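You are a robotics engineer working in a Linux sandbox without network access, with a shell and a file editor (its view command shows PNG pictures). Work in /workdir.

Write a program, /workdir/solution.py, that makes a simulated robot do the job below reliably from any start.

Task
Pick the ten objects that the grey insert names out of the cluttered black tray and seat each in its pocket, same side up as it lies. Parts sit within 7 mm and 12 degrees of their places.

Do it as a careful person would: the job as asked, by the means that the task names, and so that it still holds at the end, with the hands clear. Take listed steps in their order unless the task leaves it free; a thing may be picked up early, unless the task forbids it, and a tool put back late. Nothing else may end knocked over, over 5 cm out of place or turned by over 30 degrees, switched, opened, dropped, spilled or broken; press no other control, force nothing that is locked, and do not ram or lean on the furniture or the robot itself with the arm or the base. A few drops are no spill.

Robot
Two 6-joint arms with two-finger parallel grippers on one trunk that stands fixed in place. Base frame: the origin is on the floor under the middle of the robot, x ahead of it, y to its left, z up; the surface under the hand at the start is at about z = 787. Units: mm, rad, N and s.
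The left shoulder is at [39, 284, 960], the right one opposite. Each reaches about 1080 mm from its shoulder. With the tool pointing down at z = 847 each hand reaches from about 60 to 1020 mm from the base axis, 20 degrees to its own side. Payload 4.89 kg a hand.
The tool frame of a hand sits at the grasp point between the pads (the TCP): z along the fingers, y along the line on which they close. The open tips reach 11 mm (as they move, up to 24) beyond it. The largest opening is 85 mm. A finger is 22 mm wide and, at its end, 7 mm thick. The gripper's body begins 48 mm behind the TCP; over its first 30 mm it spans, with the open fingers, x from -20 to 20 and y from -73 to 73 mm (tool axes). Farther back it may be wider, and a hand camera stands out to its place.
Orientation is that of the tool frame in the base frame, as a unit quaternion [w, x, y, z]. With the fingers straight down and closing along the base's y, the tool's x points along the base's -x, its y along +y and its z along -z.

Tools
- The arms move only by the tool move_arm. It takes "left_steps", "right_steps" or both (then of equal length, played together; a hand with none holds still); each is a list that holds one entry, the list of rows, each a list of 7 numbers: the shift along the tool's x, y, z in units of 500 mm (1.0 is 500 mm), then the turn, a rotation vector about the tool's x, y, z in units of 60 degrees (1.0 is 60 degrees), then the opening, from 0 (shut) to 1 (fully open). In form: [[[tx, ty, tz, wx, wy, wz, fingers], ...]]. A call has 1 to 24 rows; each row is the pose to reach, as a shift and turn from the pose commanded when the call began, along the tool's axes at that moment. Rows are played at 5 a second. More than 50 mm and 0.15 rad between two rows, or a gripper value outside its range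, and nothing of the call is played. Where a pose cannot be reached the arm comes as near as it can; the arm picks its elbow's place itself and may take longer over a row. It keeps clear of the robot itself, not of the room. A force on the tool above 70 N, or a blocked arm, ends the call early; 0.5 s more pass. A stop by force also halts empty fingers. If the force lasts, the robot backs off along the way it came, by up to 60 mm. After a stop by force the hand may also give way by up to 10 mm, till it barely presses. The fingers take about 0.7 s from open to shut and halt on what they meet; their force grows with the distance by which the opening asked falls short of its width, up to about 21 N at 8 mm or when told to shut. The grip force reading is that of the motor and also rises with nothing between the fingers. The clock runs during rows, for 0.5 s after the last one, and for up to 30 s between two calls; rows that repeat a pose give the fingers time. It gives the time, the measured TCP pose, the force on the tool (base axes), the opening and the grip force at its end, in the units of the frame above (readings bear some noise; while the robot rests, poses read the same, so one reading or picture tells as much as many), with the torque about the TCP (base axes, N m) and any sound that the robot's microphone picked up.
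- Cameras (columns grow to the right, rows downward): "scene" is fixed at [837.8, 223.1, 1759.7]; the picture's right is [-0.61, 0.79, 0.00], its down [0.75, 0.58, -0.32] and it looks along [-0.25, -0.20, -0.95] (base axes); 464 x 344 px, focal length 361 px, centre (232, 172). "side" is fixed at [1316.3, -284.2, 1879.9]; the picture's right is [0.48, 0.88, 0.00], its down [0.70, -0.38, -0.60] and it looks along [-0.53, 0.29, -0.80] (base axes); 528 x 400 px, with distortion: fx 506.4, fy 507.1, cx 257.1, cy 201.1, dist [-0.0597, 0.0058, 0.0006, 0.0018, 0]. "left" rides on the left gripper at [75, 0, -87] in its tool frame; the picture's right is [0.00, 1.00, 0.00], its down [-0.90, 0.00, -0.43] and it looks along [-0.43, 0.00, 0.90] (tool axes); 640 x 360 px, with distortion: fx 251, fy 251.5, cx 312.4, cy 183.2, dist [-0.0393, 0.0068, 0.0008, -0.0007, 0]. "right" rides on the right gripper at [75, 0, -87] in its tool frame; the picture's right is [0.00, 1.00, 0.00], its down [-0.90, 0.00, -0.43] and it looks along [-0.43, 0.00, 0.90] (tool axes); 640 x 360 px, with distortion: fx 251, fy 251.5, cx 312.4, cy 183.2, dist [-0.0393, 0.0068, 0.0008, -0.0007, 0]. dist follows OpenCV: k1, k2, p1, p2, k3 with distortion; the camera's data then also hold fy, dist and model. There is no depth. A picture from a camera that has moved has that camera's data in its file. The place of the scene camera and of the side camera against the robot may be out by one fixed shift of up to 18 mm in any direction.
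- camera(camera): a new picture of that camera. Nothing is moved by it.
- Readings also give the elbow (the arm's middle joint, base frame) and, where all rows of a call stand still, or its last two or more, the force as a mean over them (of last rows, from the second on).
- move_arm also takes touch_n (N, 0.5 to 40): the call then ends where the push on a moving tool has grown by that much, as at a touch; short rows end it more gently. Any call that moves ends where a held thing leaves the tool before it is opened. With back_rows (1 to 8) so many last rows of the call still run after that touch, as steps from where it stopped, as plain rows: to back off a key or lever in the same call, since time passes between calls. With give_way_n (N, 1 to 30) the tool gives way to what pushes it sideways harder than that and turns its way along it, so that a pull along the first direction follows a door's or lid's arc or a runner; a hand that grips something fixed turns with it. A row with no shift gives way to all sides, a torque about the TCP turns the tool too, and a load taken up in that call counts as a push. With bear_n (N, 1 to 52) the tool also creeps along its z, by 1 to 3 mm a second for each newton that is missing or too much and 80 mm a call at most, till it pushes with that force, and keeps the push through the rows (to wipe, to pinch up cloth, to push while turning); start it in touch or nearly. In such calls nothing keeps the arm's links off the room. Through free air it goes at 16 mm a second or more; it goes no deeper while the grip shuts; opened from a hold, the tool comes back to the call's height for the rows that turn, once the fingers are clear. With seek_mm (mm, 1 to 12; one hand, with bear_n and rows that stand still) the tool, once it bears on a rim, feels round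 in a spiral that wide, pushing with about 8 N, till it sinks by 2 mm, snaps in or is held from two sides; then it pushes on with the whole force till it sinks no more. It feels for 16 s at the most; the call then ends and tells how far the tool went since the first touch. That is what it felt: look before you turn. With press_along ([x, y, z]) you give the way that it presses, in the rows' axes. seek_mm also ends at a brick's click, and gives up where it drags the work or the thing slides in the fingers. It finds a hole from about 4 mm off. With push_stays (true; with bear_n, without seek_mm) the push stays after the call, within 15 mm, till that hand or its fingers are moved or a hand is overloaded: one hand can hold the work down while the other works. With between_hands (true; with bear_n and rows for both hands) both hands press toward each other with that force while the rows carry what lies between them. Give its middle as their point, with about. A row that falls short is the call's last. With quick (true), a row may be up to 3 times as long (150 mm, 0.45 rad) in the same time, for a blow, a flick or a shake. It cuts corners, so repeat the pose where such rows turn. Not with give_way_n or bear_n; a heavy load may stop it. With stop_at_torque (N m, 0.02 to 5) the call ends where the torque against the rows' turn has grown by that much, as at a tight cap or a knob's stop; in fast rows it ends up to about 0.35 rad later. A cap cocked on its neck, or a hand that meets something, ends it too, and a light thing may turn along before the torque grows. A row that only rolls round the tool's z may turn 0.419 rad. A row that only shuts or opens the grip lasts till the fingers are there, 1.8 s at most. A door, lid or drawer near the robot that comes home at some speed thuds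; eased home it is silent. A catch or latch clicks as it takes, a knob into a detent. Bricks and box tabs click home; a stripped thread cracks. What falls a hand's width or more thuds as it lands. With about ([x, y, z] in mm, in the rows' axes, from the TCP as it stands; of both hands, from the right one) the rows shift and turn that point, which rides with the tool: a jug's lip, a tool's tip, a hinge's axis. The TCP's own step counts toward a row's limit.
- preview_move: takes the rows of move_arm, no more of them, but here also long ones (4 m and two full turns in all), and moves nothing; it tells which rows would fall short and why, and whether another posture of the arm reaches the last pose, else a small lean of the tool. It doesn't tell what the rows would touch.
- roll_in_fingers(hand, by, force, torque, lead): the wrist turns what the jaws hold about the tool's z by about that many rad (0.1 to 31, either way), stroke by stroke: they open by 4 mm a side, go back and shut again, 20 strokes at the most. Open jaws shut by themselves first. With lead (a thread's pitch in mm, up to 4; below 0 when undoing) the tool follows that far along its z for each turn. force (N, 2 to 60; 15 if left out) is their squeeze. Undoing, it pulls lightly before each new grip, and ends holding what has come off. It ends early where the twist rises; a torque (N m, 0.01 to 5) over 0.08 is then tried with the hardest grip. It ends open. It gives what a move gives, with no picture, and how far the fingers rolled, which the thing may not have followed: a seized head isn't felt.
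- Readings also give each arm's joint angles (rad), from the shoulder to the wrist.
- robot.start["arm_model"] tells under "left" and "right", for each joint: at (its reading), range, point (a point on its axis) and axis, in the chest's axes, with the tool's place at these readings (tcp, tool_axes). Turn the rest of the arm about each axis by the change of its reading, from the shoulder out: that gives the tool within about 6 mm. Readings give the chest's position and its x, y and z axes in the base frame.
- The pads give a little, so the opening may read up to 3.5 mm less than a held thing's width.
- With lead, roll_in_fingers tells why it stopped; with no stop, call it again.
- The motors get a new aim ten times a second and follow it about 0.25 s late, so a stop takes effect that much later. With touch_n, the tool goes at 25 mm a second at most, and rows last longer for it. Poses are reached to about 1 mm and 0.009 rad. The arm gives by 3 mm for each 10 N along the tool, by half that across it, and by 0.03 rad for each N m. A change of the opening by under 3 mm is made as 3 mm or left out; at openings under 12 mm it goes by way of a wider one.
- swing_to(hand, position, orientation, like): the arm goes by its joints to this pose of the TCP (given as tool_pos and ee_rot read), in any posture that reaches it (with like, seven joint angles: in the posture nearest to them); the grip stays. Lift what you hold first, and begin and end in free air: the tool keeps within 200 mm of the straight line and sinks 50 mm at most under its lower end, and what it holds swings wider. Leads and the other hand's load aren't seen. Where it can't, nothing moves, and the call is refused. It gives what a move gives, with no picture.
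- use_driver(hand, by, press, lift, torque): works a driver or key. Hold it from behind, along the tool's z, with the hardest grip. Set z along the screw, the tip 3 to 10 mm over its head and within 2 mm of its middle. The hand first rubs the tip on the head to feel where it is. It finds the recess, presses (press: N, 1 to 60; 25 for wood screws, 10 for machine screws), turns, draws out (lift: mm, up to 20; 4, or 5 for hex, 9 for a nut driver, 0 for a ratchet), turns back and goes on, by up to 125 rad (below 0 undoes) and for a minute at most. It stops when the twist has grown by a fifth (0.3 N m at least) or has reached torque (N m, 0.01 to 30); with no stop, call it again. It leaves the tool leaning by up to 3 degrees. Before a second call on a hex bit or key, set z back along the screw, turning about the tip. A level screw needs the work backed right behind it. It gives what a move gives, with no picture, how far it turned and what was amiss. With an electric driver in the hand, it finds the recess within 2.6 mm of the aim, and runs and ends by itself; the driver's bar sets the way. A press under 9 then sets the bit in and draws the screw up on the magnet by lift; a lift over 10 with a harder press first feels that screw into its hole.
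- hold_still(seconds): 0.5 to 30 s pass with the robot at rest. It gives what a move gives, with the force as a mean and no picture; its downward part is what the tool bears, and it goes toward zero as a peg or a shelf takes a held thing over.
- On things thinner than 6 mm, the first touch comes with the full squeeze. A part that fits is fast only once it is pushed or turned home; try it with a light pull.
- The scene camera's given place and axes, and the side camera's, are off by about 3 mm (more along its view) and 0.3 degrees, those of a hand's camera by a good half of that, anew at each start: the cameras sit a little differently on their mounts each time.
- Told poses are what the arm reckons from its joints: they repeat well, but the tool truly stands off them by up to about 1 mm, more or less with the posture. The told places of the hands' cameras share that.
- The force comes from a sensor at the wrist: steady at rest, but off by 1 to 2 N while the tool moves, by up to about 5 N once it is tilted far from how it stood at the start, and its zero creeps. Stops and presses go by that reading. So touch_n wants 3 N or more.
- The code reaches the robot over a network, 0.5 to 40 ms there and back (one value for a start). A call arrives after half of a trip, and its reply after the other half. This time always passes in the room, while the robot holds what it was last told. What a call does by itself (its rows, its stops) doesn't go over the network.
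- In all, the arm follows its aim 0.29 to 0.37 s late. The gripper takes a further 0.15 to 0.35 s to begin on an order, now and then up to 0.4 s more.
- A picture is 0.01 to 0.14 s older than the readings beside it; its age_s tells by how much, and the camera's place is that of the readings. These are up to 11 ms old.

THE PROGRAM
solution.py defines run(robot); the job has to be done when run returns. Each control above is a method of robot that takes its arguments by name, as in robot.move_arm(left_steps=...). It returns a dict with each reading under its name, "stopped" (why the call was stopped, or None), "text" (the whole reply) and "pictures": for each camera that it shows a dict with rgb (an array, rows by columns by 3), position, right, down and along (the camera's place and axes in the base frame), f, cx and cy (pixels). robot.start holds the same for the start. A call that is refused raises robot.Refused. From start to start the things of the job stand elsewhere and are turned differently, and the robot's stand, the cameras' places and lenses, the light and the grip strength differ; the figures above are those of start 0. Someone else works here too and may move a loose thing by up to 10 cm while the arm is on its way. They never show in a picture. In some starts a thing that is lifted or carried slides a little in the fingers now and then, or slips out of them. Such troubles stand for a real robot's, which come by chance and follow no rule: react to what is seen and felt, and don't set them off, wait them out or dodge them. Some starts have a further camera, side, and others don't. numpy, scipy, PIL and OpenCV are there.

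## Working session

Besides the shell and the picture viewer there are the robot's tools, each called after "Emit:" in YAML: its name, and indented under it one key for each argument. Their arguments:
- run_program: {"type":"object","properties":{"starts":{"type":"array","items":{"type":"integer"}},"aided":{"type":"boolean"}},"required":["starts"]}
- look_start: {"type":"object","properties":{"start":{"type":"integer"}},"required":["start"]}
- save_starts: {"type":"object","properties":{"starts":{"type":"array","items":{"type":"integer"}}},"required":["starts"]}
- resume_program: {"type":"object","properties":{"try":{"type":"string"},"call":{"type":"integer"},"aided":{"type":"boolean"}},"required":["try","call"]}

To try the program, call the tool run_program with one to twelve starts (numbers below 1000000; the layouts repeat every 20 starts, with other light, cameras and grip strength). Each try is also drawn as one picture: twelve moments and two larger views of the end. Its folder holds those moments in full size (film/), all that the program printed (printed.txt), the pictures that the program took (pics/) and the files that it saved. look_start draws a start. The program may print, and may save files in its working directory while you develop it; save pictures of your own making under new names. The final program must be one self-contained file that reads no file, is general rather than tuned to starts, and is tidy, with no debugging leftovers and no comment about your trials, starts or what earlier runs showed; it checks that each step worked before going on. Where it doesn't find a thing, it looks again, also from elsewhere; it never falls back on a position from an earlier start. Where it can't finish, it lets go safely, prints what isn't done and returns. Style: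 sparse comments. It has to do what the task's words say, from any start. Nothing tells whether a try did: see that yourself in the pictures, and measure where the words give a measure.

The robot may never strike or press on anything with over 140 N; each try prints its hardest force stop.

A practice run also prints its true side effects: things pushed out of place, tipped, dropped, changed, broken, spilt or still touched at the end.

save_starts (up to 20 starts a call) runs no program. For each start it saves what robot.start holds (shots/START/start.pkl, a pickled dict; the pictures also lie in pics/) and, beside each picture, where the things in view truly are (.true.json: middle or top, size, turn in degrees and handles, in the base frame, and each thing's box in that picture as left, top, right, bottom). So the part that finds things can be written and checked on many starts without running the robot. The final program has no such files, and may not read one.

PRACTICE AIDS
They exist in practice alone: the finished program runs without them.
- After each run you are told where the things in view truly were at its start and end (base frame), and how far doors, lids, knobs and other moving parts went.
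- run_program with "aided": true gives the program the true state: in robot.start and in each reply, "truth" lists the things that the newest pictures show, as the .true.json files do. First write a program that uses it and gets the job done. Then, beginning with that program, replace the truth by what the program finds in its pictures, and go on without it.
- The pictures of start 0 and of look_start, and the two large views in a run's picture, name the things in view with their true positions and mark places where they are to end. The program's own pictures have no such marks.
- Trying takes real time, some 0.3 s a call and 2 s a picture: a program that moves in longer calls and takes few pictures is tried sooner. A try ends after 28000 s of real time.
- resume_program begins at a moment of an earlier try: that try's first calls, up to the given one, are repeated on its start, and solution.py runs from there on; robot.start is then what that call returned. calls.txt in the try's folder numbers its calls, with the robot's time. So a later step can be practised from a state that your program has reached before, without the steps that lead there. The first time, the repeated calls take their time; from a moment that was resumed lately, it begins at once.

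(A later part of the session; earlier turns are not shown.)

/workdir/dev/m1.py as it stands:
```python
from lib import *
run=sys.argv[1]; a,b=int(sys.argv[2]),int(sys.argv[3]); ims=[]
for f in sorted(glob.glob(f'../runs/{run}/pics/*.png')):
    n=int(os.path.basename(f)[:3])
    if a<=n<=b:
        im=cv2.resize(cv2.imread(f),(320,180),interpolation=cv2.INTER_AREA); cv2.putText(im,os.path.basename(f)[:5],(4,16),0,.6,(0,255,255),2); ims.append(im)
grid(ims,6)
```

View /workdir/view/r3004a.png

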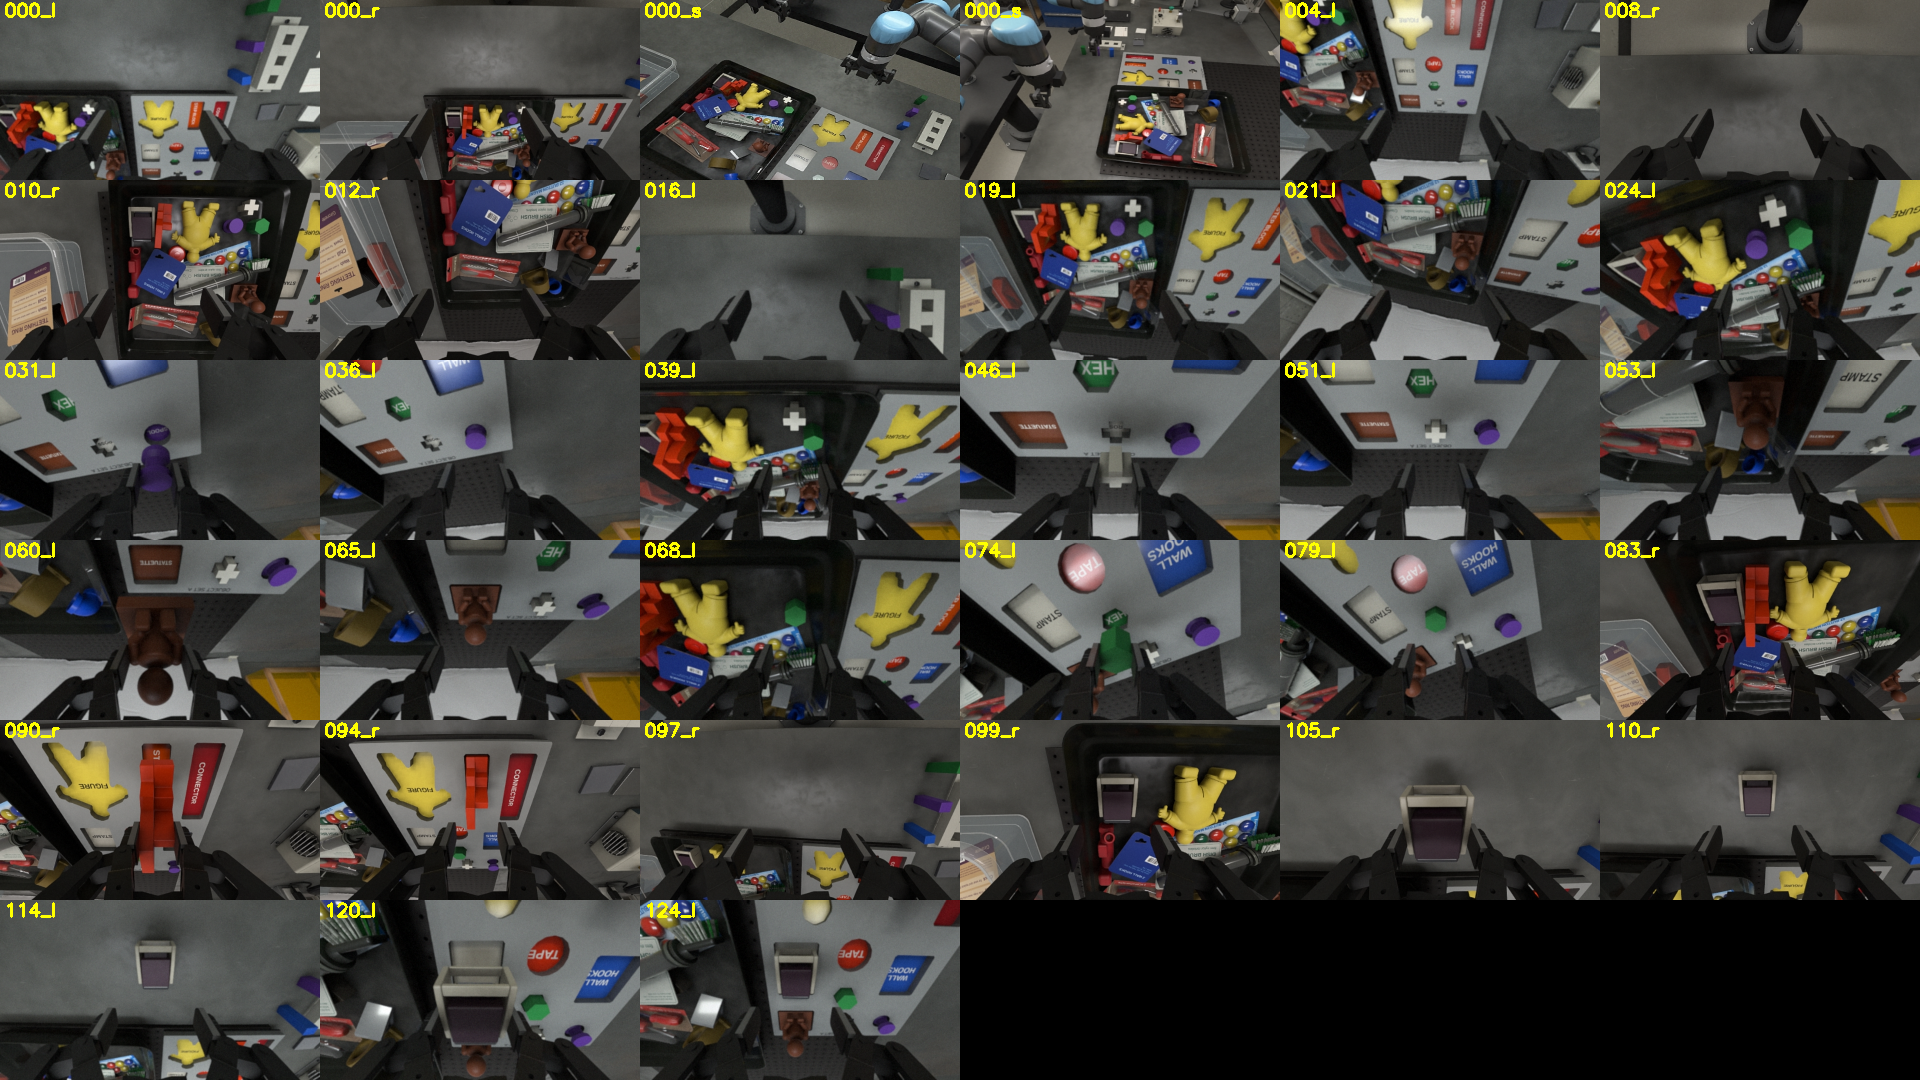

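View /workdir/view/r3004b.png

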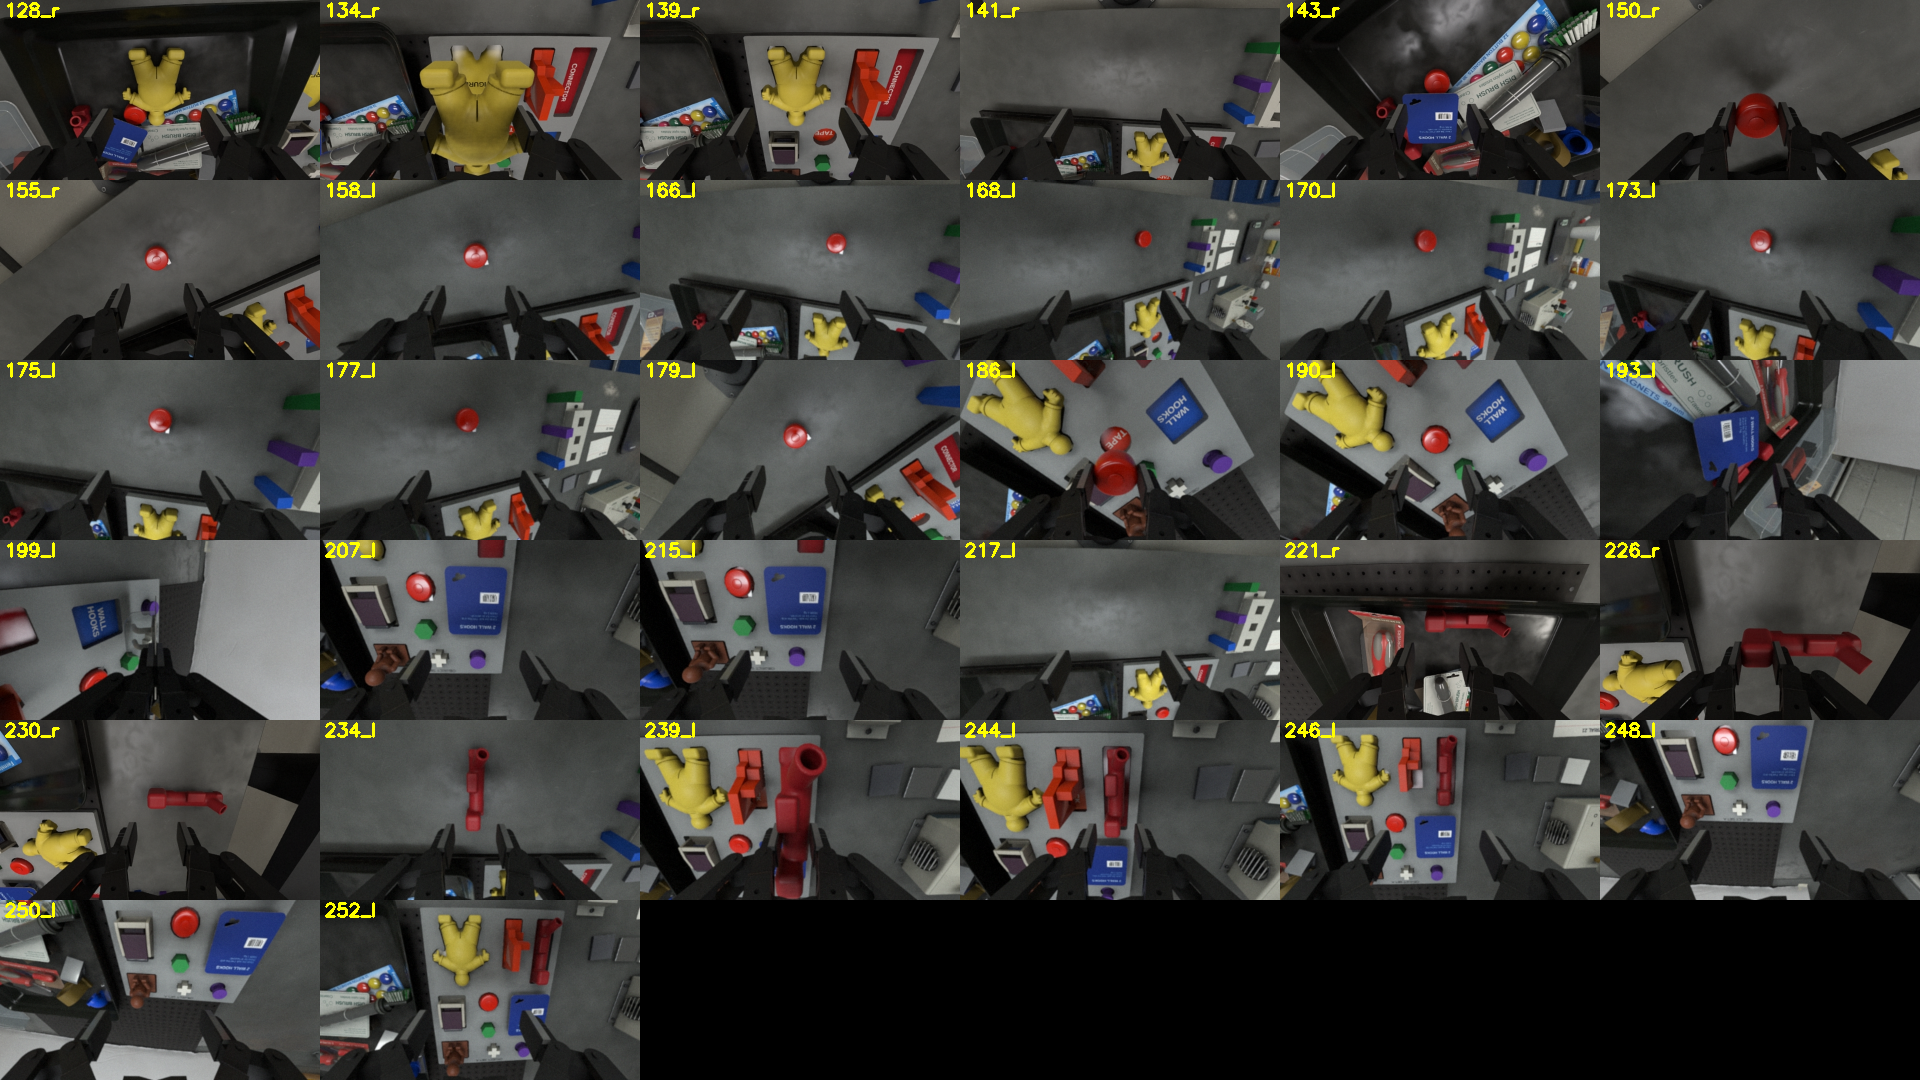

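Emit:
run_program:
  starts: [4013,4014,4015,4016,4017,4018,4020,4021,4022,4023,4024,4025]

```text
start 4013: the program ran to its end; ended at 490 s after 228 calls; force stops 0; side effects: none; picture: runs/031_start4013/film.png
truly, at the start (base frame, mm): toy figure middle [688.0, -220.0, 824.0], turned -93.0 degrees; printed step block middle [667.0, -300.0, 840.0], turned -94.0 degrees; wall hook pack middle [790.0, -306.0, 821.0], turned -119.0 degrees; pipe connector middle [787.0, -375.0, 828.0], turned -90.0 degrees; self-inking stamp middle [661.0, -351.0, 821.0], turned 89.0 degrees; round tape measure middle [738.0, -264.0, 815.0], turned -90.0 degrees; hex prism middle [667.0, -69.0, 820.0], turned 0.0 degrees; spool middle [667.0, -132.0, 821.0], turned -90.0 degrees; cross block middle [626.0, -100.0, 818.0], turned -90.0 degrees; printed statuette middle [853.0, -61.0, 846.0], turned -90.0 degrees; stamp grip middle [675.0, -352.0, 820.0], slid to -0.0 (shut 0.0, open 11.0); square peg middle [530.0, 302.0, 822.0], turned -78.0 degrees; square peg middle [455.0, 306.0, 822.0], turned -84.0 degrees; kit insert middle [790.0, 170.0, 809.0], turned -90.0 degrees; square peg middle [380.0, 310.0, 822.0], turned -90.0 degrees; picking tray middle [819.0, -214.0, 831.0], turned -90.0 degrees
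truly, at the end (base frame, mm): toy figure middle [679.0, 98.0, 827.0], turned -90.0 degrees; printed step block middle [660.0, 209.0, 843.0], turned -90.0 degrees; wall hook pack middle [827.0, 259.0, 824.0], turned -90.0 degrees; pipe connector middle [678.0, 282.0, 831.0], turned -90.0 degrees; self-inking stamp middle [822.0, 73.0, 824.0], turned 90.0 degrees; round tape measure middle [794.0, 160.0, 818.0], turned -90.0 degrees; hex prism middle [870.0, 162.0, 823.0], turned -30.0 degrees; spool middle [940.0, 262.0, 824.0], turned -90.0 degrees; cross block middle [940.0, 180.0, 821.0], turned -90.0 degrees; printed statuette middle [939.0, 70.0, 849.0], turned -90.0 degrees; trial card middle [450.0, 600.0, 788.0], turned -93.0 degrees; trial card middle [550.0, 600.0, 788.0], turned -86.0 degrees; square peg middle [380.0, 310.0, 822.0], turned -90.0 degrees; square peg middle [455.0, 306.0, 822.0], turned -84.0 degrees; square peg middle [530.0, 302.0, 822.0], turned -78.0 degrees; aluminium sample tile middle [666.0, 537.0, 791.0], turned -89.0 degrees
truly, parts that move: stamp grip slides from 0 (shut) to 11 (open) mm: -0 at the start, -0 to -0 on the way, -0 at the end
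step block: stopped in row 5 (right hand): the held thing left the tool; the commanded pose is now the measured one
stamp: the fingers did not get round it
hook pack: stopped in row 7 (left hand): the held thing left the tool; the commanded pose is now the measured one
connector: stopped in row 6 (right hand): the held thing left the tool; the commanded pose is now the measured one
All ten parts are seated.

start 4014: the program ran to its end; ended at 355 s after 163 calls; force stops 0; side effects: none; picture: runs/031_start4014/film.png
truly, at the start (base frame, mm): toy figure middle [738.0, -20.0, 824.0], turned -93.0 degrees; printed step block middle [717.0, -100.0, 840.0], turned -94.0 degrees; wall hook pack middle [840.0, -106.0, 821.0], turned -119.0 degrees; pipe connector middle [837.0, -175.0, 828.0], turned -90.0 degrees; self-inking stamp middle [711.0, -151.0, 821.0], turned 89.0 degrees; round tape measure middle [788.0, -64.0, 815.0], turned -90.0 degrees; hex prism middle [717.0, 131.0, 820.0], turned 0.0 degrees; spool middle [717.0, 68.0, 821.0], turned -90.0 degrees; cross block middle [676.0, 100.0, 818.0], turned -90.0 degrees; printed statuette middle [903.0, 139.0, 846.0], turned -90.0 degrees; stamp grip middle [725.0, -152.0, 820.0], slid to -0.0 (shut 0.0, open 11.0); square peg middle [580.0, 502.0, 822.0], turned -78.0 degrees; kit insert middle [840.0, 370.0, 809.0], turned -90.0 degrees; dish brush middle [851.0, 47.0, 841.0], turned -71.0 degrees; square peg middle [505.0, 506.0, 822.0], turned -84.0 degrees; magnet pack middle [823.0, 49.0, 809.0], turned -70.0 degrees
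truly, at the end (base frame, mm): toy figure middle [729.0, 298.0, 827.0], turned -90.0 degrees; printed step block middle [710.0, 410.0, 843.0], turned -90.0 degrees; wall hook pack middle [876.0, 456.0, 824.0], turned -90.0 degrees; pipe connector middle [728.0, 482.0, 831.0], turned -91.0 degrees; self-inking stamp middle [870.0, 272.0, 824.0], turned 90.0 degrees; round tape measure middle [844.0, 363.0, 818.0], turned -91.0 degrees; hex prism middle [920.0, 362.0, 823.0], turned 30.0 degrees; spool middle [991.0, 462.0, 824.0], turned -91.0 degrees; cross block middle [990.0, 380.0, 821.0], turned -90.0 degrees; printed statuette middle [989.0, 271.0, 849.0], turned -90.0 degrees; square peg middle [430.0, 510.0, 822.0], turned -90.0 degrees; square peg middle [505.0, 506.0, 822.0], turned -84.0 degrees; square peg middle [580.0, 502.0, 822.0], turned -78.0 degrees; trial card middle [500.0, 800.0, 788.0], turned -93.0 degrees
truly, parts that move: stamp grip slides from 0 (shut) to 11 (open) mm: -0 at the start, -0 to -0 on the way, -0 at the end
All ten parts are seated.

start 4015: the program ran to its end; ended at 427 s after 199 calls; force stops 0; side effects: none; picture: runs/031_start4015/film.png
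truly, at the start (base frame, mm): toy figure middle [688.0, -120.0, 824.0], turned -93.0 degrees; printed step block middle [667.0, -200.0, 840.0], turned -94.0 degrees; wall hook pack middle [790.0, -206.0, 821.0], turned -119.0 degrees; pipe connector middle [787.0, -275.0, 828.0], turned -90.0 degrees; self-inking stamp middle [661.0, -251.0, 821.0], turned 89.0 degrees; round tape measure middle [738.0, -164.0, 815.0], turned -90.0 degrees; hex prism middle [667.0, 31.0, 820.0], turned 0.0 degrees; spool middle [667.0, -32.0, 821.0], turned -90.0 degrees; cross block middle [626.0, 0.0, 818.0], turned -90.0 degrees; printed statuette middle [853.0, 39.0, 846.0], turned -90.0 degrees; stamp grip middle [675.0, -252.0, 820.0], slid to -0.0 (shut 0.0, open 11.0); square peg middle [530.0, 402.0, 822.0], turned -78.0 degrees; square peg middle [455.0, 406.0, 822.0], turned -84.0 degrees; dish brush middle [801.0, -53.0, 841.0], turned -71.0 degrees; kit insert middle [790.0, 270.0, 809.0], turned -90.0 degrees; magnet pack middle [773.0, -51.0, 809.0], turned -70.0 degrees
truly, at the end (base frame, mm): toy figure middle [679.0, 197.0, 827.0], turned -90.0 degrees; printed step block middle [660.0, 310.0, 843.0], turned -90.0 degrees; wall hook pack middle [827.0, 357.0, 824.0], turned -90.0 degrees; pipe connector middle [678.0, 381.0, 831.0], turned -90.0 degrees; self-inking stamp middle [820.0, 171.0, 824.0], turned 90.0 degrees; round tape measure middle [796.0, 262.0, 818.0], turned -91.0 degrees; hex prism middle [870.0, 262.0, 823.0], turned 30.0 degrees; spool middle [940.0, 362.0, 824.0], turned -91.0 degrees; cross block middle [940.0, 279.0, 821.0], turned -90.0 degrees; printed statuette middle [940.0, 171.0, 849.0], turned -90.0 degrees; square peg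 middle [380.0, 410.0, 822.0], turned -90.0 degrees; square peg middle [455.0, 406.0, 822.0], turned -84.0 degrees; square peg middle [530.0, 402.0, 822.0], turned -78.0 degrees; trial card middle [450.0, 700.0, 788.0], turned -93.0 degrees; trial card middle [550.0, 700.0, 788.0], turned -86.0 degrees; felt sample tile middle [662.0, 559.0, 791.0], turned -84.0 degrees
truly, parts that move: stamp grip slides from 0 (shut) to 11 (open) mm: -0 at the start, -0 to -0 on the way, -0 at the end
hex: the fingers did not get round it
figure: stopped in row 5 (left hand): the held thing left the tool; the commanded pose is now the measured one
connector: stopped in row 1 (left hand): the held thing left the tool; the commanded pose is now the measured one
All ten parts are seated.

start 4016: the program ran to its end; ended at 372 s after 168 calls; force stops 0; side effects: none; picture: runs/031_start4016/film.png
truly, at the start (base frame, mm): toy figure middle [638.0, -220.0, 824.0], turned -93.0 degrees; printed step block middle [617.0, -300.0, 840.0], turned -94.0 degrees; wall hook pack middle [740.0, -306.0, 821.0], turned -119.0 degrees; pipe connector middle [737.0, -375.0, 828.0], turned -90.0 degrees; self-inking stamp middle [611.0, -351.0, 821.0], turned 89.0 degrees; round tape measure middle [688.0, -264.0, 815.0], turned -90.0 degrees; hex prism middle [617.0, -69.0, 820.0], turned 0.0 degrees; spool middle [617.0, -132.0, 821.0], turned -90.0 degrees; cross block middle [576.0, -100.0, 818.0], turned -90.0 degrees; printed statuette middle [803.0, -61.0, 846.0], turned -90.0 degrees; stamp grip middle [625.0, -352.0, 820.0], slid to -0.0 (shut 0.0, open 11.0); kit insert middle [740.0, 170.0, 809.0], turned -90.0 degrees; dish brush middle [751.0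, -153.0, 841.0], turned -71.0 degrees; square peg middle [480.0, 302.0, 822.0], turned -78.0 degrees; magnet pack middle [723.0, -151.0, 809.0], turned -70.0 degrees; picking tray middle [769.0, -214.0, 831.0], turned -90.0 degrees
truly, at the end (base frame, mm): toy figure middle [627.0, 98.0, 827.0], turned -90.0 degrees; printed step block middle [610.0, 210.0, 843.0], turned -90.0 degrees; wall hook pack middle [777.0, 257.0, 824.0], turned -90.0 degrees; pipe connector middle [628.0, 282.0, 831.0], turned -90.0 degrees; self-inking stamp middle [770.0, 72.0, 824.0], turned 90.0 degrees; round tape measure middle [745.0, 163.0, 818.0], turned -90.0 degrees; hex prism middle [821.0, 162.0, 823.0], turned -30.0 degrees; spool middle [891.0, 263.0, 824.0], turned -91.0 degrees; cross block middle [890.0, 180.0, 821.0], turned -90.0 degrees; printed statuette middle [890.0, 72.0, 849.0], turned -90.0 degrees; trial card middle [500.0, 600.0, 788.0], turned -86.0 degrees; square peg middle [405.0, 306.0, 822.0], turned -84.0 degrees; square peg middle [330.0, 310.0, 822.0], turned -90.0 degrees; square peg middle [480.0, 302.0, 822.0], turned -78.0 degrees; aluminium sample tile middle [616.0, 537.0, 791.0], turned -89.0 degrees; felt sample tile middle [612.0, 459.0, 791.0], turned -84.0 degrees
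truly, parts that move: stamp grip slides from 0 (shut) to 11 (open) mm: -0 at the start, -0 to -0 on the way, -0 at the end
All ten parts are seated.

start 4017: the program ran to its end; ended at 343 s after 164 calls; force stops 0; side effects: none; picture: runs/031_start4017/film.png
truly, at the start (base frame, mm): toy figure middle [738.0, -70.0, 824.0], turned -93.0 degrees; printed step block middle [717.0, -150.0, 840.0], turned -94.0 degrees; wall hook pack middle [840.0, -156.0, 821.0], turned -119.0 degrees; pipe connector middle [837.0, -225.0, 828.0], turned -90.0 degrees; self-inking stamp middle [711.0, -201.0, 821.0], turned 89.0 degrees; round tape measure middle [788.0, -114.0, 815.0], turned -90.0 degrees; hex prism middle [717.0, 81.0, 820.0], turned 0.0 degrees; spool middle [717.0, 18.0, 821.0], turned -90.0 degrees; cross block middle [676.0, 50.0, 818.0], turned -90.0 degrees; printed statuette middle [903.0, 89.0, 846.0], turned -90.0 degrees; stamp grip middle [725.0, -202.0, 820.0], slid to -0.0 (shut 0.0, open 11.0); square peg middle [505.0, 456.0, 822.0], turned -84.0 degrees; square peg middle [580.0, 452.0, 822.0], turned -78.0 degrees; square peg middle [430.0, 460.0, 822.0], turned -90.0 degrees
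truly, at the end (base frame, mm): toy figure middle [729.0, 248.0, 827.0], turned -90.0 degrees; printed step block middle [710.0, 360.0, 843.0], turned -90.0 degrees; wall hook pack middle [877.0, 409.0, 824.0], turned -90.0 degrees; pipe connector middle [728.0, 430.0, 831.0], turned -90.0 degrees; self-inking stamp middle [871.0, 222.0, 824.0], turned 90.0 degrees; round tape measure middle [844.0, 312.0, 818.0], turned -91.0 degrees; hex prism middle [920.0, 311.0, 823.0], turned 30.0 degrees; spool middle [990.0, 412.0, 824.0], turned -90.0 degrees; cross block middle [990.0, 330.0, 821.0], turned -90.0 degrees; printed statuette middle [989.0, 221.0, 849.0], turned -90.0 degrees; square peg middle [430.0, 460.0, 822.0], turned -90.0 degrees; square peg middle [505.0, 456.0, 822.0], turned -84.0 degrees; square peg middle [580.0, 452.0, 822.0], turned -78.0 degrees; trial card middle [500.0, 750.0, 788.0], turned -93.0 degrees; trial card middle [600.0, 750.0, 788.0], turned -86.0 degrees
truly, parts that move: stamp grip slides from 0 (shut) to 11 (open) mm: -0 at the start, -0 to -0 on the way, -0 at the end
All ten parts are seated.

start 4018: the program ran to its end; ended at 354 s after 165 calls; force stops 0; side effects: none; picture: runs/031_start4018/film.png
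truly, at the start (base frame, mm): toy figure middle [638.0, -70.0, 824.0], turned -93.0 degrees; printed step block middle [617.0, -150.0, 840.0], turned -94.0 degrees; wall hook pack middle [740.0, -156.0, 821.0], turned -119.0 degrees; pipe connector middle [737.0, -225.0, 828.0], turned -90.0 degrees; self-inking stamp middle [611.0, -201.0, 821.0], turned 89.0 degrees; round tape measure middle [688.0, -114.0, 815.0], turned -90.0 degrees; hex prism middle [617.0, 81.0, 820.0], turned 0.0 degrees; spool middle [617.0, 18.0, 821.0], turned -90.0 degrees; cross block middle [576.0, 50.0, 818.0], turned -90.0 degrees; printed statuette middle [803.0, 89.0, 846.0], turned -90.0 degrees; kit insert middle [740.0, 320.0, 809.0], turned -90.0 degrees; stamp grip middle [625.0, -202.0, 820.0], slid to -0.0 (shut 0.0, open 11.0); square peg middle [480.0, 452.0, 822.0], turned -78.0 degrees; picking tray middle [769.0, -64.0, 831.0], turned -90.0 degrees; printed ramp middle [888.0, -432.0, 815.0], turned -87.0 degrees; screwdriver pack middle [897.0, -142.0, 828.0], turned -99.0 degrees
truly, at the end (base frame, mm): toy figure middle [629.0, 248.0, 827.0], turned -90.0 degrees; printed step block middle [609.0, 360.0, 843.0], turned -90.0 degrees; wall hook pack middle [776.0, 408.0, 824.0], turned -90.0 degrees; pipe connector middle [628.0, 430.0, 831.0], turned -90.0 degrees; self-inking stamp middle [770.0, 221.0, 824.0], turned 90.0 degrees; round tape measure middle [743.0, 313.0, 818.0], turned -92.0 degrees; hex prism middle [821.0, 312.0, 823.0], turned 30.0 degrees; spool middle [890.0, 412.0, 824.0], turned -90.0 degrees; cross block middle [892.0, 329.0, 821.0], turned -91.0 degrees; printed statuette middle [889.0, 222.0, 849.0], turned -90.0 degrees;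 square peg middle [405.0, 456.0, 822.0], turned -84.0 degrees; square peg middle [330.0, 460.0, 822.0], turned -90.0 degrees; square peg middle [480.0, 452.0, 822.0], turned -78.0 degrees; trial card middle [400.0, 750.0, 788.0], turned -93.0 degrees; felt sample tile middle [612.0, 609.0, 791.0], turned -84.0 degrees; trial card middle [500.0, 750.0, 788.0], turned -86.0 degrees
truly, parts that move: stamp grip slides from 0 (shut) to 11 (open) mm: -0 at the start, -0 to -0 on the way, -0 at the end
All ten parts are seated.

start 4020: the program ran to its end; ended at 386 s after 183 calls; force stops 0; side effects: none; picture: runs/031_start4020/film.png
truly, at the start (base frame, mm): toy figure middle [688.0, -69.0, 824.0], turned -93.0 degrees; printed step block middle [667.0, -150.0, 840.0], turned -94.0 degrees; wall hook pack middle [790.0, -156.0, 821.0], turned -119.0 degrees; pipe connector middle [787.0, -225.0, 828.0], turned -90.0 degrees; self-inking stamp middle [661.0, -201.0, 821.0], turned 89.0 degrees; round tape measure middle [738.0, -114.0, 815.0], turned -90.0 degrees; hex prism middle [667.0, 81.0, 820.0], turned 0.0 degrees; spool middle [667.0, 18.0, 821.0], turned -90.0 degrees; cross block middle [626.0, 50.0, 818.0], turned -90.0 degrees; printed statuette middle [853.0, 89.0, 846.0], turned -90.0 degrees; stamp grip middle [676.0, -201.0, 820.0], slid to -0.0 (shut 0.0, open 11.0); kit insert middle [790.0, 320.0, 809.0], turned -90.0 degrees; square peg middle [530.0, 452.0, 822.0], turned -78.0 degrees; square peg middle [455.0, 456.0, 822.0], turned -84.0 degrees; magnet pack middle [773.0, -1.0, 809.0], turned -70.0 degrees; dish brush middle [801.0, -3.0, 841.0], turned -71.0 degrees
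truly, at the end (base frame, mm): toy figure middle [678.0, 248.0, 827.0], turned -91.0 degrees; printed step block middle [660.0, 360.0, 843.0], turned -90.0 degrees; wall hook pack middle [825.0, 408.0, 824.0], turned -91.0 degrees; pipe connector middle [677.0, 431.0, 831.0], turned -90.0 degrees; self-inking stamp middle [820.0, 221.0, 824.0], turned 90.0 degrees; round tape measure middle [794.0, 311.0, 818.0], turned -91.0 degrees; hex prism middle [869.0, 312.0, 823.0], turned -30.0 degrees; spool middle [940.0, 412.0, 824.0], turned -90.0 degrees; cross block middle [942.0, 329.0, 821.0], turned -90.0 degrees; printed statuette middle [940.0, 221.0, 849.0], turned -90.0 degrees; square peg middle [380.0, 460.0, 822.0], turned -90.0 degrees; square peg middle [455.0, 456.0, 822.0], turned -84.0 degrees; square peg middle [530.0, 452.0, 822.0], turned -78.0 degrees; trial card middle [450.0, 750.0, 788.0], turned -93.0 degrees; trial card middle [550.0, 750.0, 788.0], turned -86.0 degrees; felt sample tile middle [662.0, 609.0, 791.0], turned -84.0 degrees
truly, parts that move: stamp grip slides from 0 (shut) to 11 (open) mm: -0 at the start, -0 to -0 on the way, -0 at the end
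cross: stopped in row 3 (left hand): the held thing left the tool; the commanded pose is now the measured one
stamp: the fingers did not get round it
All ten parts are seated.

start 4021: the program ran to its end; ended at 440 s after 210 calls; force stops 0; side effects: none; picture: runs/031_start4021/film.png
truly, at the start (base frame, mm): toy figure middle [738.0, -120.0, 824.0], turned -93.0 degrees; printed step block middle [717.0, -200.0, 840.0], turned -94.0 degrees; wall hook pack middle [840.0, -206.0, 821.0], turned -119.0 degrees; pipe connector middle [837.0, -275.0, 828.0], turned -90.0 degrees; self-inking stamp middle [711.0, -251.0, 821.0], turned 89.0 degrees; round tape measure middle [788.0, -164.0, 815.0], turned -90.0 degrees; hex prism middle [717.0, 31.0, 820.0], turned 0.0 degrees; spool middle [717.0, -32.0, 821.0], turned -90.0 degrees; cross block middle [676.0, 0.0, 818.0], turned -90.0 degrees; printed statuette middle [903.0, 39.0, 846.0], turned -90.0 degrees; stamp grip middle [725.0, -252.0, 820.0], slid to -0.0 (shut 0.0, open 11.0); square peg middle [505.0, 406.0, 822.0], turned -84.0 degrees; square peg middle [580.0, 402.0, 822.0], turned -78.0 degrees; square peg middle [430.0, 410.0, 822.0], turned -90.0 degrees; kit insert middle [840.0, 270.0, 809.0], turned -90.0 degrees; magnet pack middle [823.0, -51.0, 809.0], turned -70.0 degrees
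truly, at the end (base frame, mm): toy figure middle [728.0, 197.0, 827.0], turned -90.0 degrees; printed step block middle [709.0, 309.0, 843.0], turned -90.0 degrees; wall hook pack middle [876.0, 359.0, 824.0], turned -90.0 degrees; pipe connector middle [728.0, 381.0, 831.0], turned -91.0 degrees; self-inking stamp middle [870.0, 172.0, 824.0], turned 90.0 degrees; round tape measure middle [845.0, 262.0, 818.0], turned -90.0 degrees; hex prism middle [921.0, 262.0, 823.0], turned -30.0 degrees; spool middle [991.0, 362.0, 824.0], turned -90.0 degrees; cross block middle [991.0, 281.0, 821.0], turned -90.0 degrees; printed statuette middle [989.0, 172.0, 849.0], turned -90.0 degrees; square peg middle [430.0, 410.0, 822.0], turned -90.0 degrees; square peg middle [505.0, 406.0, 822.0], turned -84.0 degrees; square peg middle [580.0, 402.0, 822.0], turned -78.0 degrees
truly, parts that move: stamp grip slides from 0 (shut) to 11 (open) mm: -0 at the start, -0 to -0 on the way, -0 at the end
stamp: stopped in row 6 (right hand): the held thing left the tool; the commanded pose is now the measured one
connector: stopped in row 11 (left hand): the held thing left the tool; the commanded pose is now the measured one
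All ten parts are seated.

start 4022: the program ran to its end; ended at 542 s after 250 calls; force stops 0; side effects: none; picture: runs/031_start4022/film.png
truly, at the start (base frame, mm): toy figure middle [788.0, -120.0, 824.0], turned -93.0 degrees; printed step block middle [767.0, -200.0, 840.0], turned -94.0 degrees; wall hook pack middle [890.0, -206.0, 821.0], turned -119.0 degrees; pipe connector middle [887.0, -275.0, 828.0], turned -90.0 degrees; self-inking stamp middle [761.0, -251.0, 821.0], turned 89.0 degrees; round tape measure middle [838.0, -164.0, 815.0], turned -90.0 degrees; hex prism middle [767.0, 31.0, 820.0], turned 0.0 degrees; spool middle [767.0, -32.0, 821.0], turned -90.0 degrees; cross block middle [726.0, 0.0, 818.0], turned -90.0 degrees; printed statuette middle [953.0, 39.0, 846.0], turned -90.0 degrees; stamp grip middle [775.0, -252.0, 820.0], slid to -0.0 (shut 0.0, open 11.0); square peg middle [480.0, 410.0, 822.0], turned -90.0 degrees; square peg middle [555.0, 406.0, 822.0], turned -84.0 degrees; square peg middle [630.0, 402.0, 822.0], turned -78.0 degrees; picking tray middle [919.0, -114.0, 831.0], turned -90.0 degrees; magnet pack middle [873.0, -51.0, 809.0], turned -70.0 degrees
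truly, at the end (base frame, mm): toy figure middle [779.0, 197.0, 827.0], turned -90.0 degrees; printed step block middle [759.0, 310.0, 843.0], turned -90.0 degrees; wall hook pack middle [926.0, 357.0, 824.0], turned -90.0 degrees; pipe connector middle [777.0, 378.0, 831.0], turned -90.0 degrees; self-inking stamp middle [920.0, 171.0, 824.0], turned 90.0 degrees; round tape measure middle [892.0, 262.0, 818.0], turned -93.0 degrees; hex prism middle [970.0, 261.0, 823.0], turned -30.0 degrees; spool middle [1040.0, 360.0, 824.0], turned -81.0 degrees; cross block middle [1040.0, 279.0, 821.0], turned -90.0 degrees; printed statuette middle [1039.0, 171.0, 849.0], turned -89.0 degrees; square peg middle [480.0, 410.0, 822.0], turned -90.0 degrees; square peg middle [555.0, 406.0, 822.0], turned -84.0 degrees; trial card middle [550.0, 700.0, 788.0], turned -93.0 degrees; square peg middle [630.0, 402.0, 822.0], turned -78.0 degrees; trial card middle [650.0, 700.0, 788.0], turned -86.0 degrees
truly, parts that move: stamp grip slides from 0 (shut) to 11 (open) mm: -0 at the start, -0 to -0 on the way, -0 at the end
figure: stopped in row 5 (left hand): the held thing left the tool; the commanded pose is now the measured one
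tape: the left hand did not get there
hook pack: stopped in row 5 (left hand): the held thing left the tool; the commanded pose is now the measured one
connector: stopped in row 16 (right hand): the held thing left the tool; the commanded pose is now the measured one
All ten parts are seated.

start 4023: the program ran to its end; ended at 371 s after 161 calls; force stops 0; side effects: none; picture: runs/031_start4023/film.png
truly, at the start (base frame, mm): toy figure middle [588.0, -220.0, 824.0], turned -93.0 degrees; printed step block middle [567.0, -300.0, 840.0], turned -94.0 degrees; wall hook pack middle [690.0, -306.0, 821.0], turned -119.0 degrees; pipe connector middle [687.0, -375.0, 828.0], turned -90.0 degrees; self-inking stamp middle [561.0, -351.0, 821.0], turned 89.0 degrees; round tape measure middle [638.0, -264.0, 815.0], turned -90.0 degrees; hex prism middle [567.0, -69.0, 820.0], turned 0.0 degrees; spool middle [567.0, -132.0, 821.0], turned -90.0 degrees; cross block middle [526.0, -100.0, 818.0], turned -90.0 degrees; printed statuette middle [753.0, -61.0, 846.0], turned -90.0 degrees; kit insert middle [690.0, 170.0, 809.0], turned -90.0 degrees; stamp grip middle [575.0, -352.0, 820.0], slid to -0.0 (shut 0.0, open 11.0); dish brush middle [701.0, -153.0, 841.0], turned -71.0 degrees; magnet pack middle [673.0, -151.0, 809.0], turned -70.0 degrees; square peg middle [430.0, 302.0, 822.0], turned -78.0 degrees; teether pack middle [782.0, -685.0, 835.0], turned -68.0 degrees
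truly, at the end (base frame, mm): toy figure middle [578.0, 97.0, 827.0], turned -90.0 degrees; printed step block middle [561.0, 210.0, 843.0], turned -90.0 degrees; wall hook pack middle [727.0, 258.0, 824.0], turned -90.0 degrees; pipe connector middle [580.0, 282.0, 831.0], turned -90.0 degrees; self-inking stamp middle [719.0, 71.0, 824.0], turned 90.0 degrees; round tape measure middle [694.0, 162.0, 818.0], turned -92.0 degrees; hex prism middle [771.0, 161.0, 823.0], turned 30.0 degrees; spool middle [840.0, 262.0, 824.0], turned -91.0 degrees; cross block middle [840.0, 179.0, 821.0], turned -90.0 degrees; printed statuette middle [839.0, 72.0, 849.0], turned -90.0 degrees; trial card middle [450.0, 600.0, 788.0], turned -86.0 degrees; trial card middle [350.0, 600.0, 788.0], turned -93.0 degrees; aluminium sample tile middle [566.0, 537.0, 791.0], turned -89.0 degrees; felt sample tile middle [562.0, 459.0, 791.0], turned -84.0 degrees; acrylic sample tile middle [570.0, 615.0, 791.0], turned -94.0 degrees; square peg middle [355.0, 306.0, 822.0], turned -84.0 degrees
truly, parts that move: stamp grip slides from 0 (shut) to 11 (open) mm: -0 at the start, -0 to -0 on the way, -0 at the end
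All ten parts are seated.

start 4024: the program ran to its end; ended at 428 s after 195 calls; force stops 0; side effects: none; picture: runs/031_start4024/film.png
truly, at the start (base frame, mm): toy figure middle [738.0, -219.0, 824.0], turned -93.0 degrees; printed step block middle [717.0, -300.0, 840.0], turned -94.0 degrees; wall hook pack middle [840.0, -306.0, 821.0], turned -119.0 degrees; pipe connector middle [837.0, -375.0, 828.0], turned -90.0 degrees; self-inking stamp middle [711.0, -351.0, 821.0], turned 89.0 degrees; round tape measure middle [788.0, -264.0, 815.0], turned -90.0 degrees; hex prism middle [717.0, -69.0, 820.0], turned 0.0 degrees; spool middle [717.0, -132.0, 821.0], turned -90.0 degrees; cross block middle [676.0, -100.0, 818.0], turned -90.0 degrees; printed statuette middle [903.0, -61.0, 846.0], turned -90.0 degrees; stamp grip middle [726.0, -351.0, 820.0], slid to -0.0 (shut 0.0, open 11.0); square peg middle [580.0, 302.0, 822.0], turned -78.0 degrees; square peg middle [505.0, 306.0, 822.0], turned -84.0 degrees; square peg middle [430.0, 310.0, 822.0], turned -90.0 degrees; kit insert middle [840.0, 170.0, 809.0], turned -90.0 degrees
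truly, at the end (base frame, mm): toy figure middle [729.0, 98.0, 827.0], turned -90.0 degrees; printed step block middle [710.0, 211.0, 843.0], turned -90.0 degrees; wall hook pack middle [876.0, 258.0, 824.0], turned -90.0 degrees; pipe connector middle [729.0, 282.0, 831.0], turned -90.0 degrees; self-inking stamp middle [871.0, 72.0, 824.0], turned 90.0 degrees; round tape measure middle [844.0, 162.0, 818.0], turned -91.0 degrees; hex prism middle [921.0, 162.0, 823.0], turned -30.0 degrees; spool middle [991.0, 262.0, 824.0], turned -90.0 degrees; cross block middle [990.0, 180.0, 821.0], turned -90.0 degrees; printed statuette middle [990.0, 72.0, 849.0], turned -90.0 degrees; trial card middle [500.0, 600.0, 788.0], turned -93.0 degrees; square peg middle [430.0, 310.0, 822.0], turned -90.0 degrees; trial card middle [600.0, 600.0, 788.0], turned -86.0 degrees; square peg middle [505.0, 306.0, 822.0], turned -84.0 degrees; square peg middle [580.0, 302.0, 822.0], turned -78.0 degrees
truly, parts that move: stamp grip slides from 0 (shut) to 11 (open) mm: -0 at the start, -0 to -0 on the way, -0 at the end
All ten parts are seated.

start 4025: the program ran to its end; ended at 350 s after 163 calls; force stops 0; side effects: none; picture: runs/031_start4025/film.png
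truly, at the start (base frame, mm): toy figure middle [795.0, -23.0, 824.0], turned -92.0 degrees; printed step block middle [774.0, -104.0, 840.0], turned -93.0 degrees; wall hook pack middle [898.0, -108.0, 821.0], turned -118.0 degrees; pipe connector middle [895.0, -177.0, 828.0], turned -90.0 degrees; self-inking stamp middle [769.0, -155.0, 821.0], turned 90.0 degrees; round tape measure middle [845.0, -67.0, 815.0], turned -89.0 degrees; hex prism middle [771.0, 127.0, 820.0], turned 1.0 degrees; spool middle [772.0, 64.0, 821.0], turned -89.0 degrees; cross block middle [731.0, 96.0, 818.0], turned -89.0 degrees; printed statuette middle [957.0, 138.0, 846.0], turned -89.0 degrees; stamp grip middle [783.0, -155.0, 820.0], slid to -0.0 (shut 0.0, open 11.0); square peg middle [555.0, 506.0, 822.0], turned -84.0 degrees; square peg middle [480.0, 510.0, 822.0], turned -90.0 degrees; square peg middle [630.0, 502.0, 822.0], turned -78.0 degrees
truly, at the end (base frame, mm): toy figure middle [779.0, 298.0, 827.0], turned -90.0 degrees; printed step block middle [759.0, 410.0, 843.0], turned -90.0 degrees; wall hook pack middle [926.0, 458.0, 824.0], turned -90.0 degrees; pipe connector middle [780.0, 482.0, 831.0], turned -91.0 degrees; self-inking stamp middle [921.0, 272.0, 824.0], turned 90.0 degrees; round tape measure middle [895.0, 363.0, 818.0], turned -90.0 degrees; hex prism middle [970.0, 361.0, 823.0], turned 30.0 degrees; spool middle [1041.0, 461.0, 824.0], turned -89.0 degrees; cross block middle [1040.0, 380.0, 821.0], turned -90.0 degrees; printed statuette middle [1040.0, 272.0, 849.0], turned -90.0 degrees; square peg middle [480.0, 510.0, 822.0], turned -90.0 degrees; square peg middle [555.0, 506.0, 822.0], turned -84.0 degrees; square peg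 middle [630.0, 502.0, 822.0], turned -78.0 degrees; trial card middle [550.0, 800.0, 788.0], turned -93.0 degrees
truly, parts that move: stamp grip slides from 0 (shut) to 11 (open) mm: -0 at the start, -0 to -0 on the way, -0 at the end
All ten parts are seated.
```

```bash
cd /workdir/dev && timeout 100 python m1.py 031_start4022 120 330 && grep -n -B22 -A6 "did not get there" ../solution.py; awk 'NR>=130 && NR<=190' ../runs/031_start4022/calls.txt | tr '\n' ';'
```

```text
910-                     spin(lean + share * tilt) @ spin((heading + share * twist) * Z) @ DOWN)
911-                for share in np.arange(1, count + 1) / count]
912-
913-    def play(self, poses, **options):
914-        origin = inverse(self.tool)
915-        rows = [np.r_[step[:3, 3] / 500, rotvec(step) / np.radians(60), self.opening / WIDEST].tolist()
916-                for step in (origin @ target for target in poses)]
917-        return self.link.move(**{self.side + "_steps": [rows]}, **options)
918-
919-    def move(self, *waypoints, step=45, pause=0, **options):
920-        """Go through the waypoints. Returns False if a touch ended the move."""
921-        poses = [self.tool]
922-        for waypoint in waypoints:
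923-            poses += self.between(poses[-1], waypoint, step)
924-        poses = poses[1:] + poses[-1:] * pause
925-        for first in range(0, len(poses), 24):
926-            stopped = self.play(poses[first:first + 24], **options)
927-            if stopped and "touch_n" in options:
928-                return False
929-            if stopped:
930-                raise Setback(stopped)
931-        if np.linalg.norm(self.tool[:3, 3] - poses[-1][:3, 3]) > (8 if "touch_n" in options else 35):
932:            raise Setback(f"the {self.side} hand did not get there")
933-        return True
934-
935-    def feel(self, *waypoints, force=4.0):
936-        return self.move(*waypoints, step=5, touch_n=force)
937-
938-    def set_opening(self, opening):
130 288.8 s move_arm;131 290.6 s move_arm;132 294.2 s move_arm;133 294.2 s camera;134 297.2 s move_arm;135 298.8 s move_arm;136 301.0 s move_arm;137 301.0 s camera;138 305.2 s move_arm;139 309.4 s move_arm;140 309.4 s camera;141 314.8 s move_arm;142 315.6 s move_arm;143 317.2 s move_arm;144 318.2 s move_arm;145 322.7 s move_arm;146 322.7 s camera;147 327.2 s move_arm;148 328.8 s move_arm;149 330.0 s move_arm;150 331.2 s move_arm;151 332.0 s move_arm;152 334.4 s move_arm;153 334.4 s camera;154 336.8 s move_arm;155 336.8 s camera;156 339.3 s move_arm;157 339.3 s camera;158 341.3 s move_arm;159 341.3 s camera;160 345.6 s move_arm;161 345.6 s camera;162 350.8 s move_arm;163 352.6 s move_arm;164 354.6 s move_arm;165 355.9 s move_arm;166 357.1 s move_arm;167 360.9 s move_arm;168 360.9 s camera;169 365.5 s move_arm;170 369.2 s move_arm;171 369.3 s camera;172 373.7 s move_arm;173 379.9 s move_arm;174 382.1 s move_arm;175 382.1 s camera;176 387.2 s move_arm;177 388.8 s move_arm;178 390.8 s move_arm;179 393.8 s move_arm;180 398.2 s move_arm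;181 398.2 s camera;182 401.7 s move_arm;183 403.5 s move_arm;184 406.1 s move_arm;185 407.6 s move_arm;186 408.6 s move_arm;187 413.4 s move_arm;188 413.4 s camera;189 417.6 s move_arm;190 421.1 s move_arm;
```

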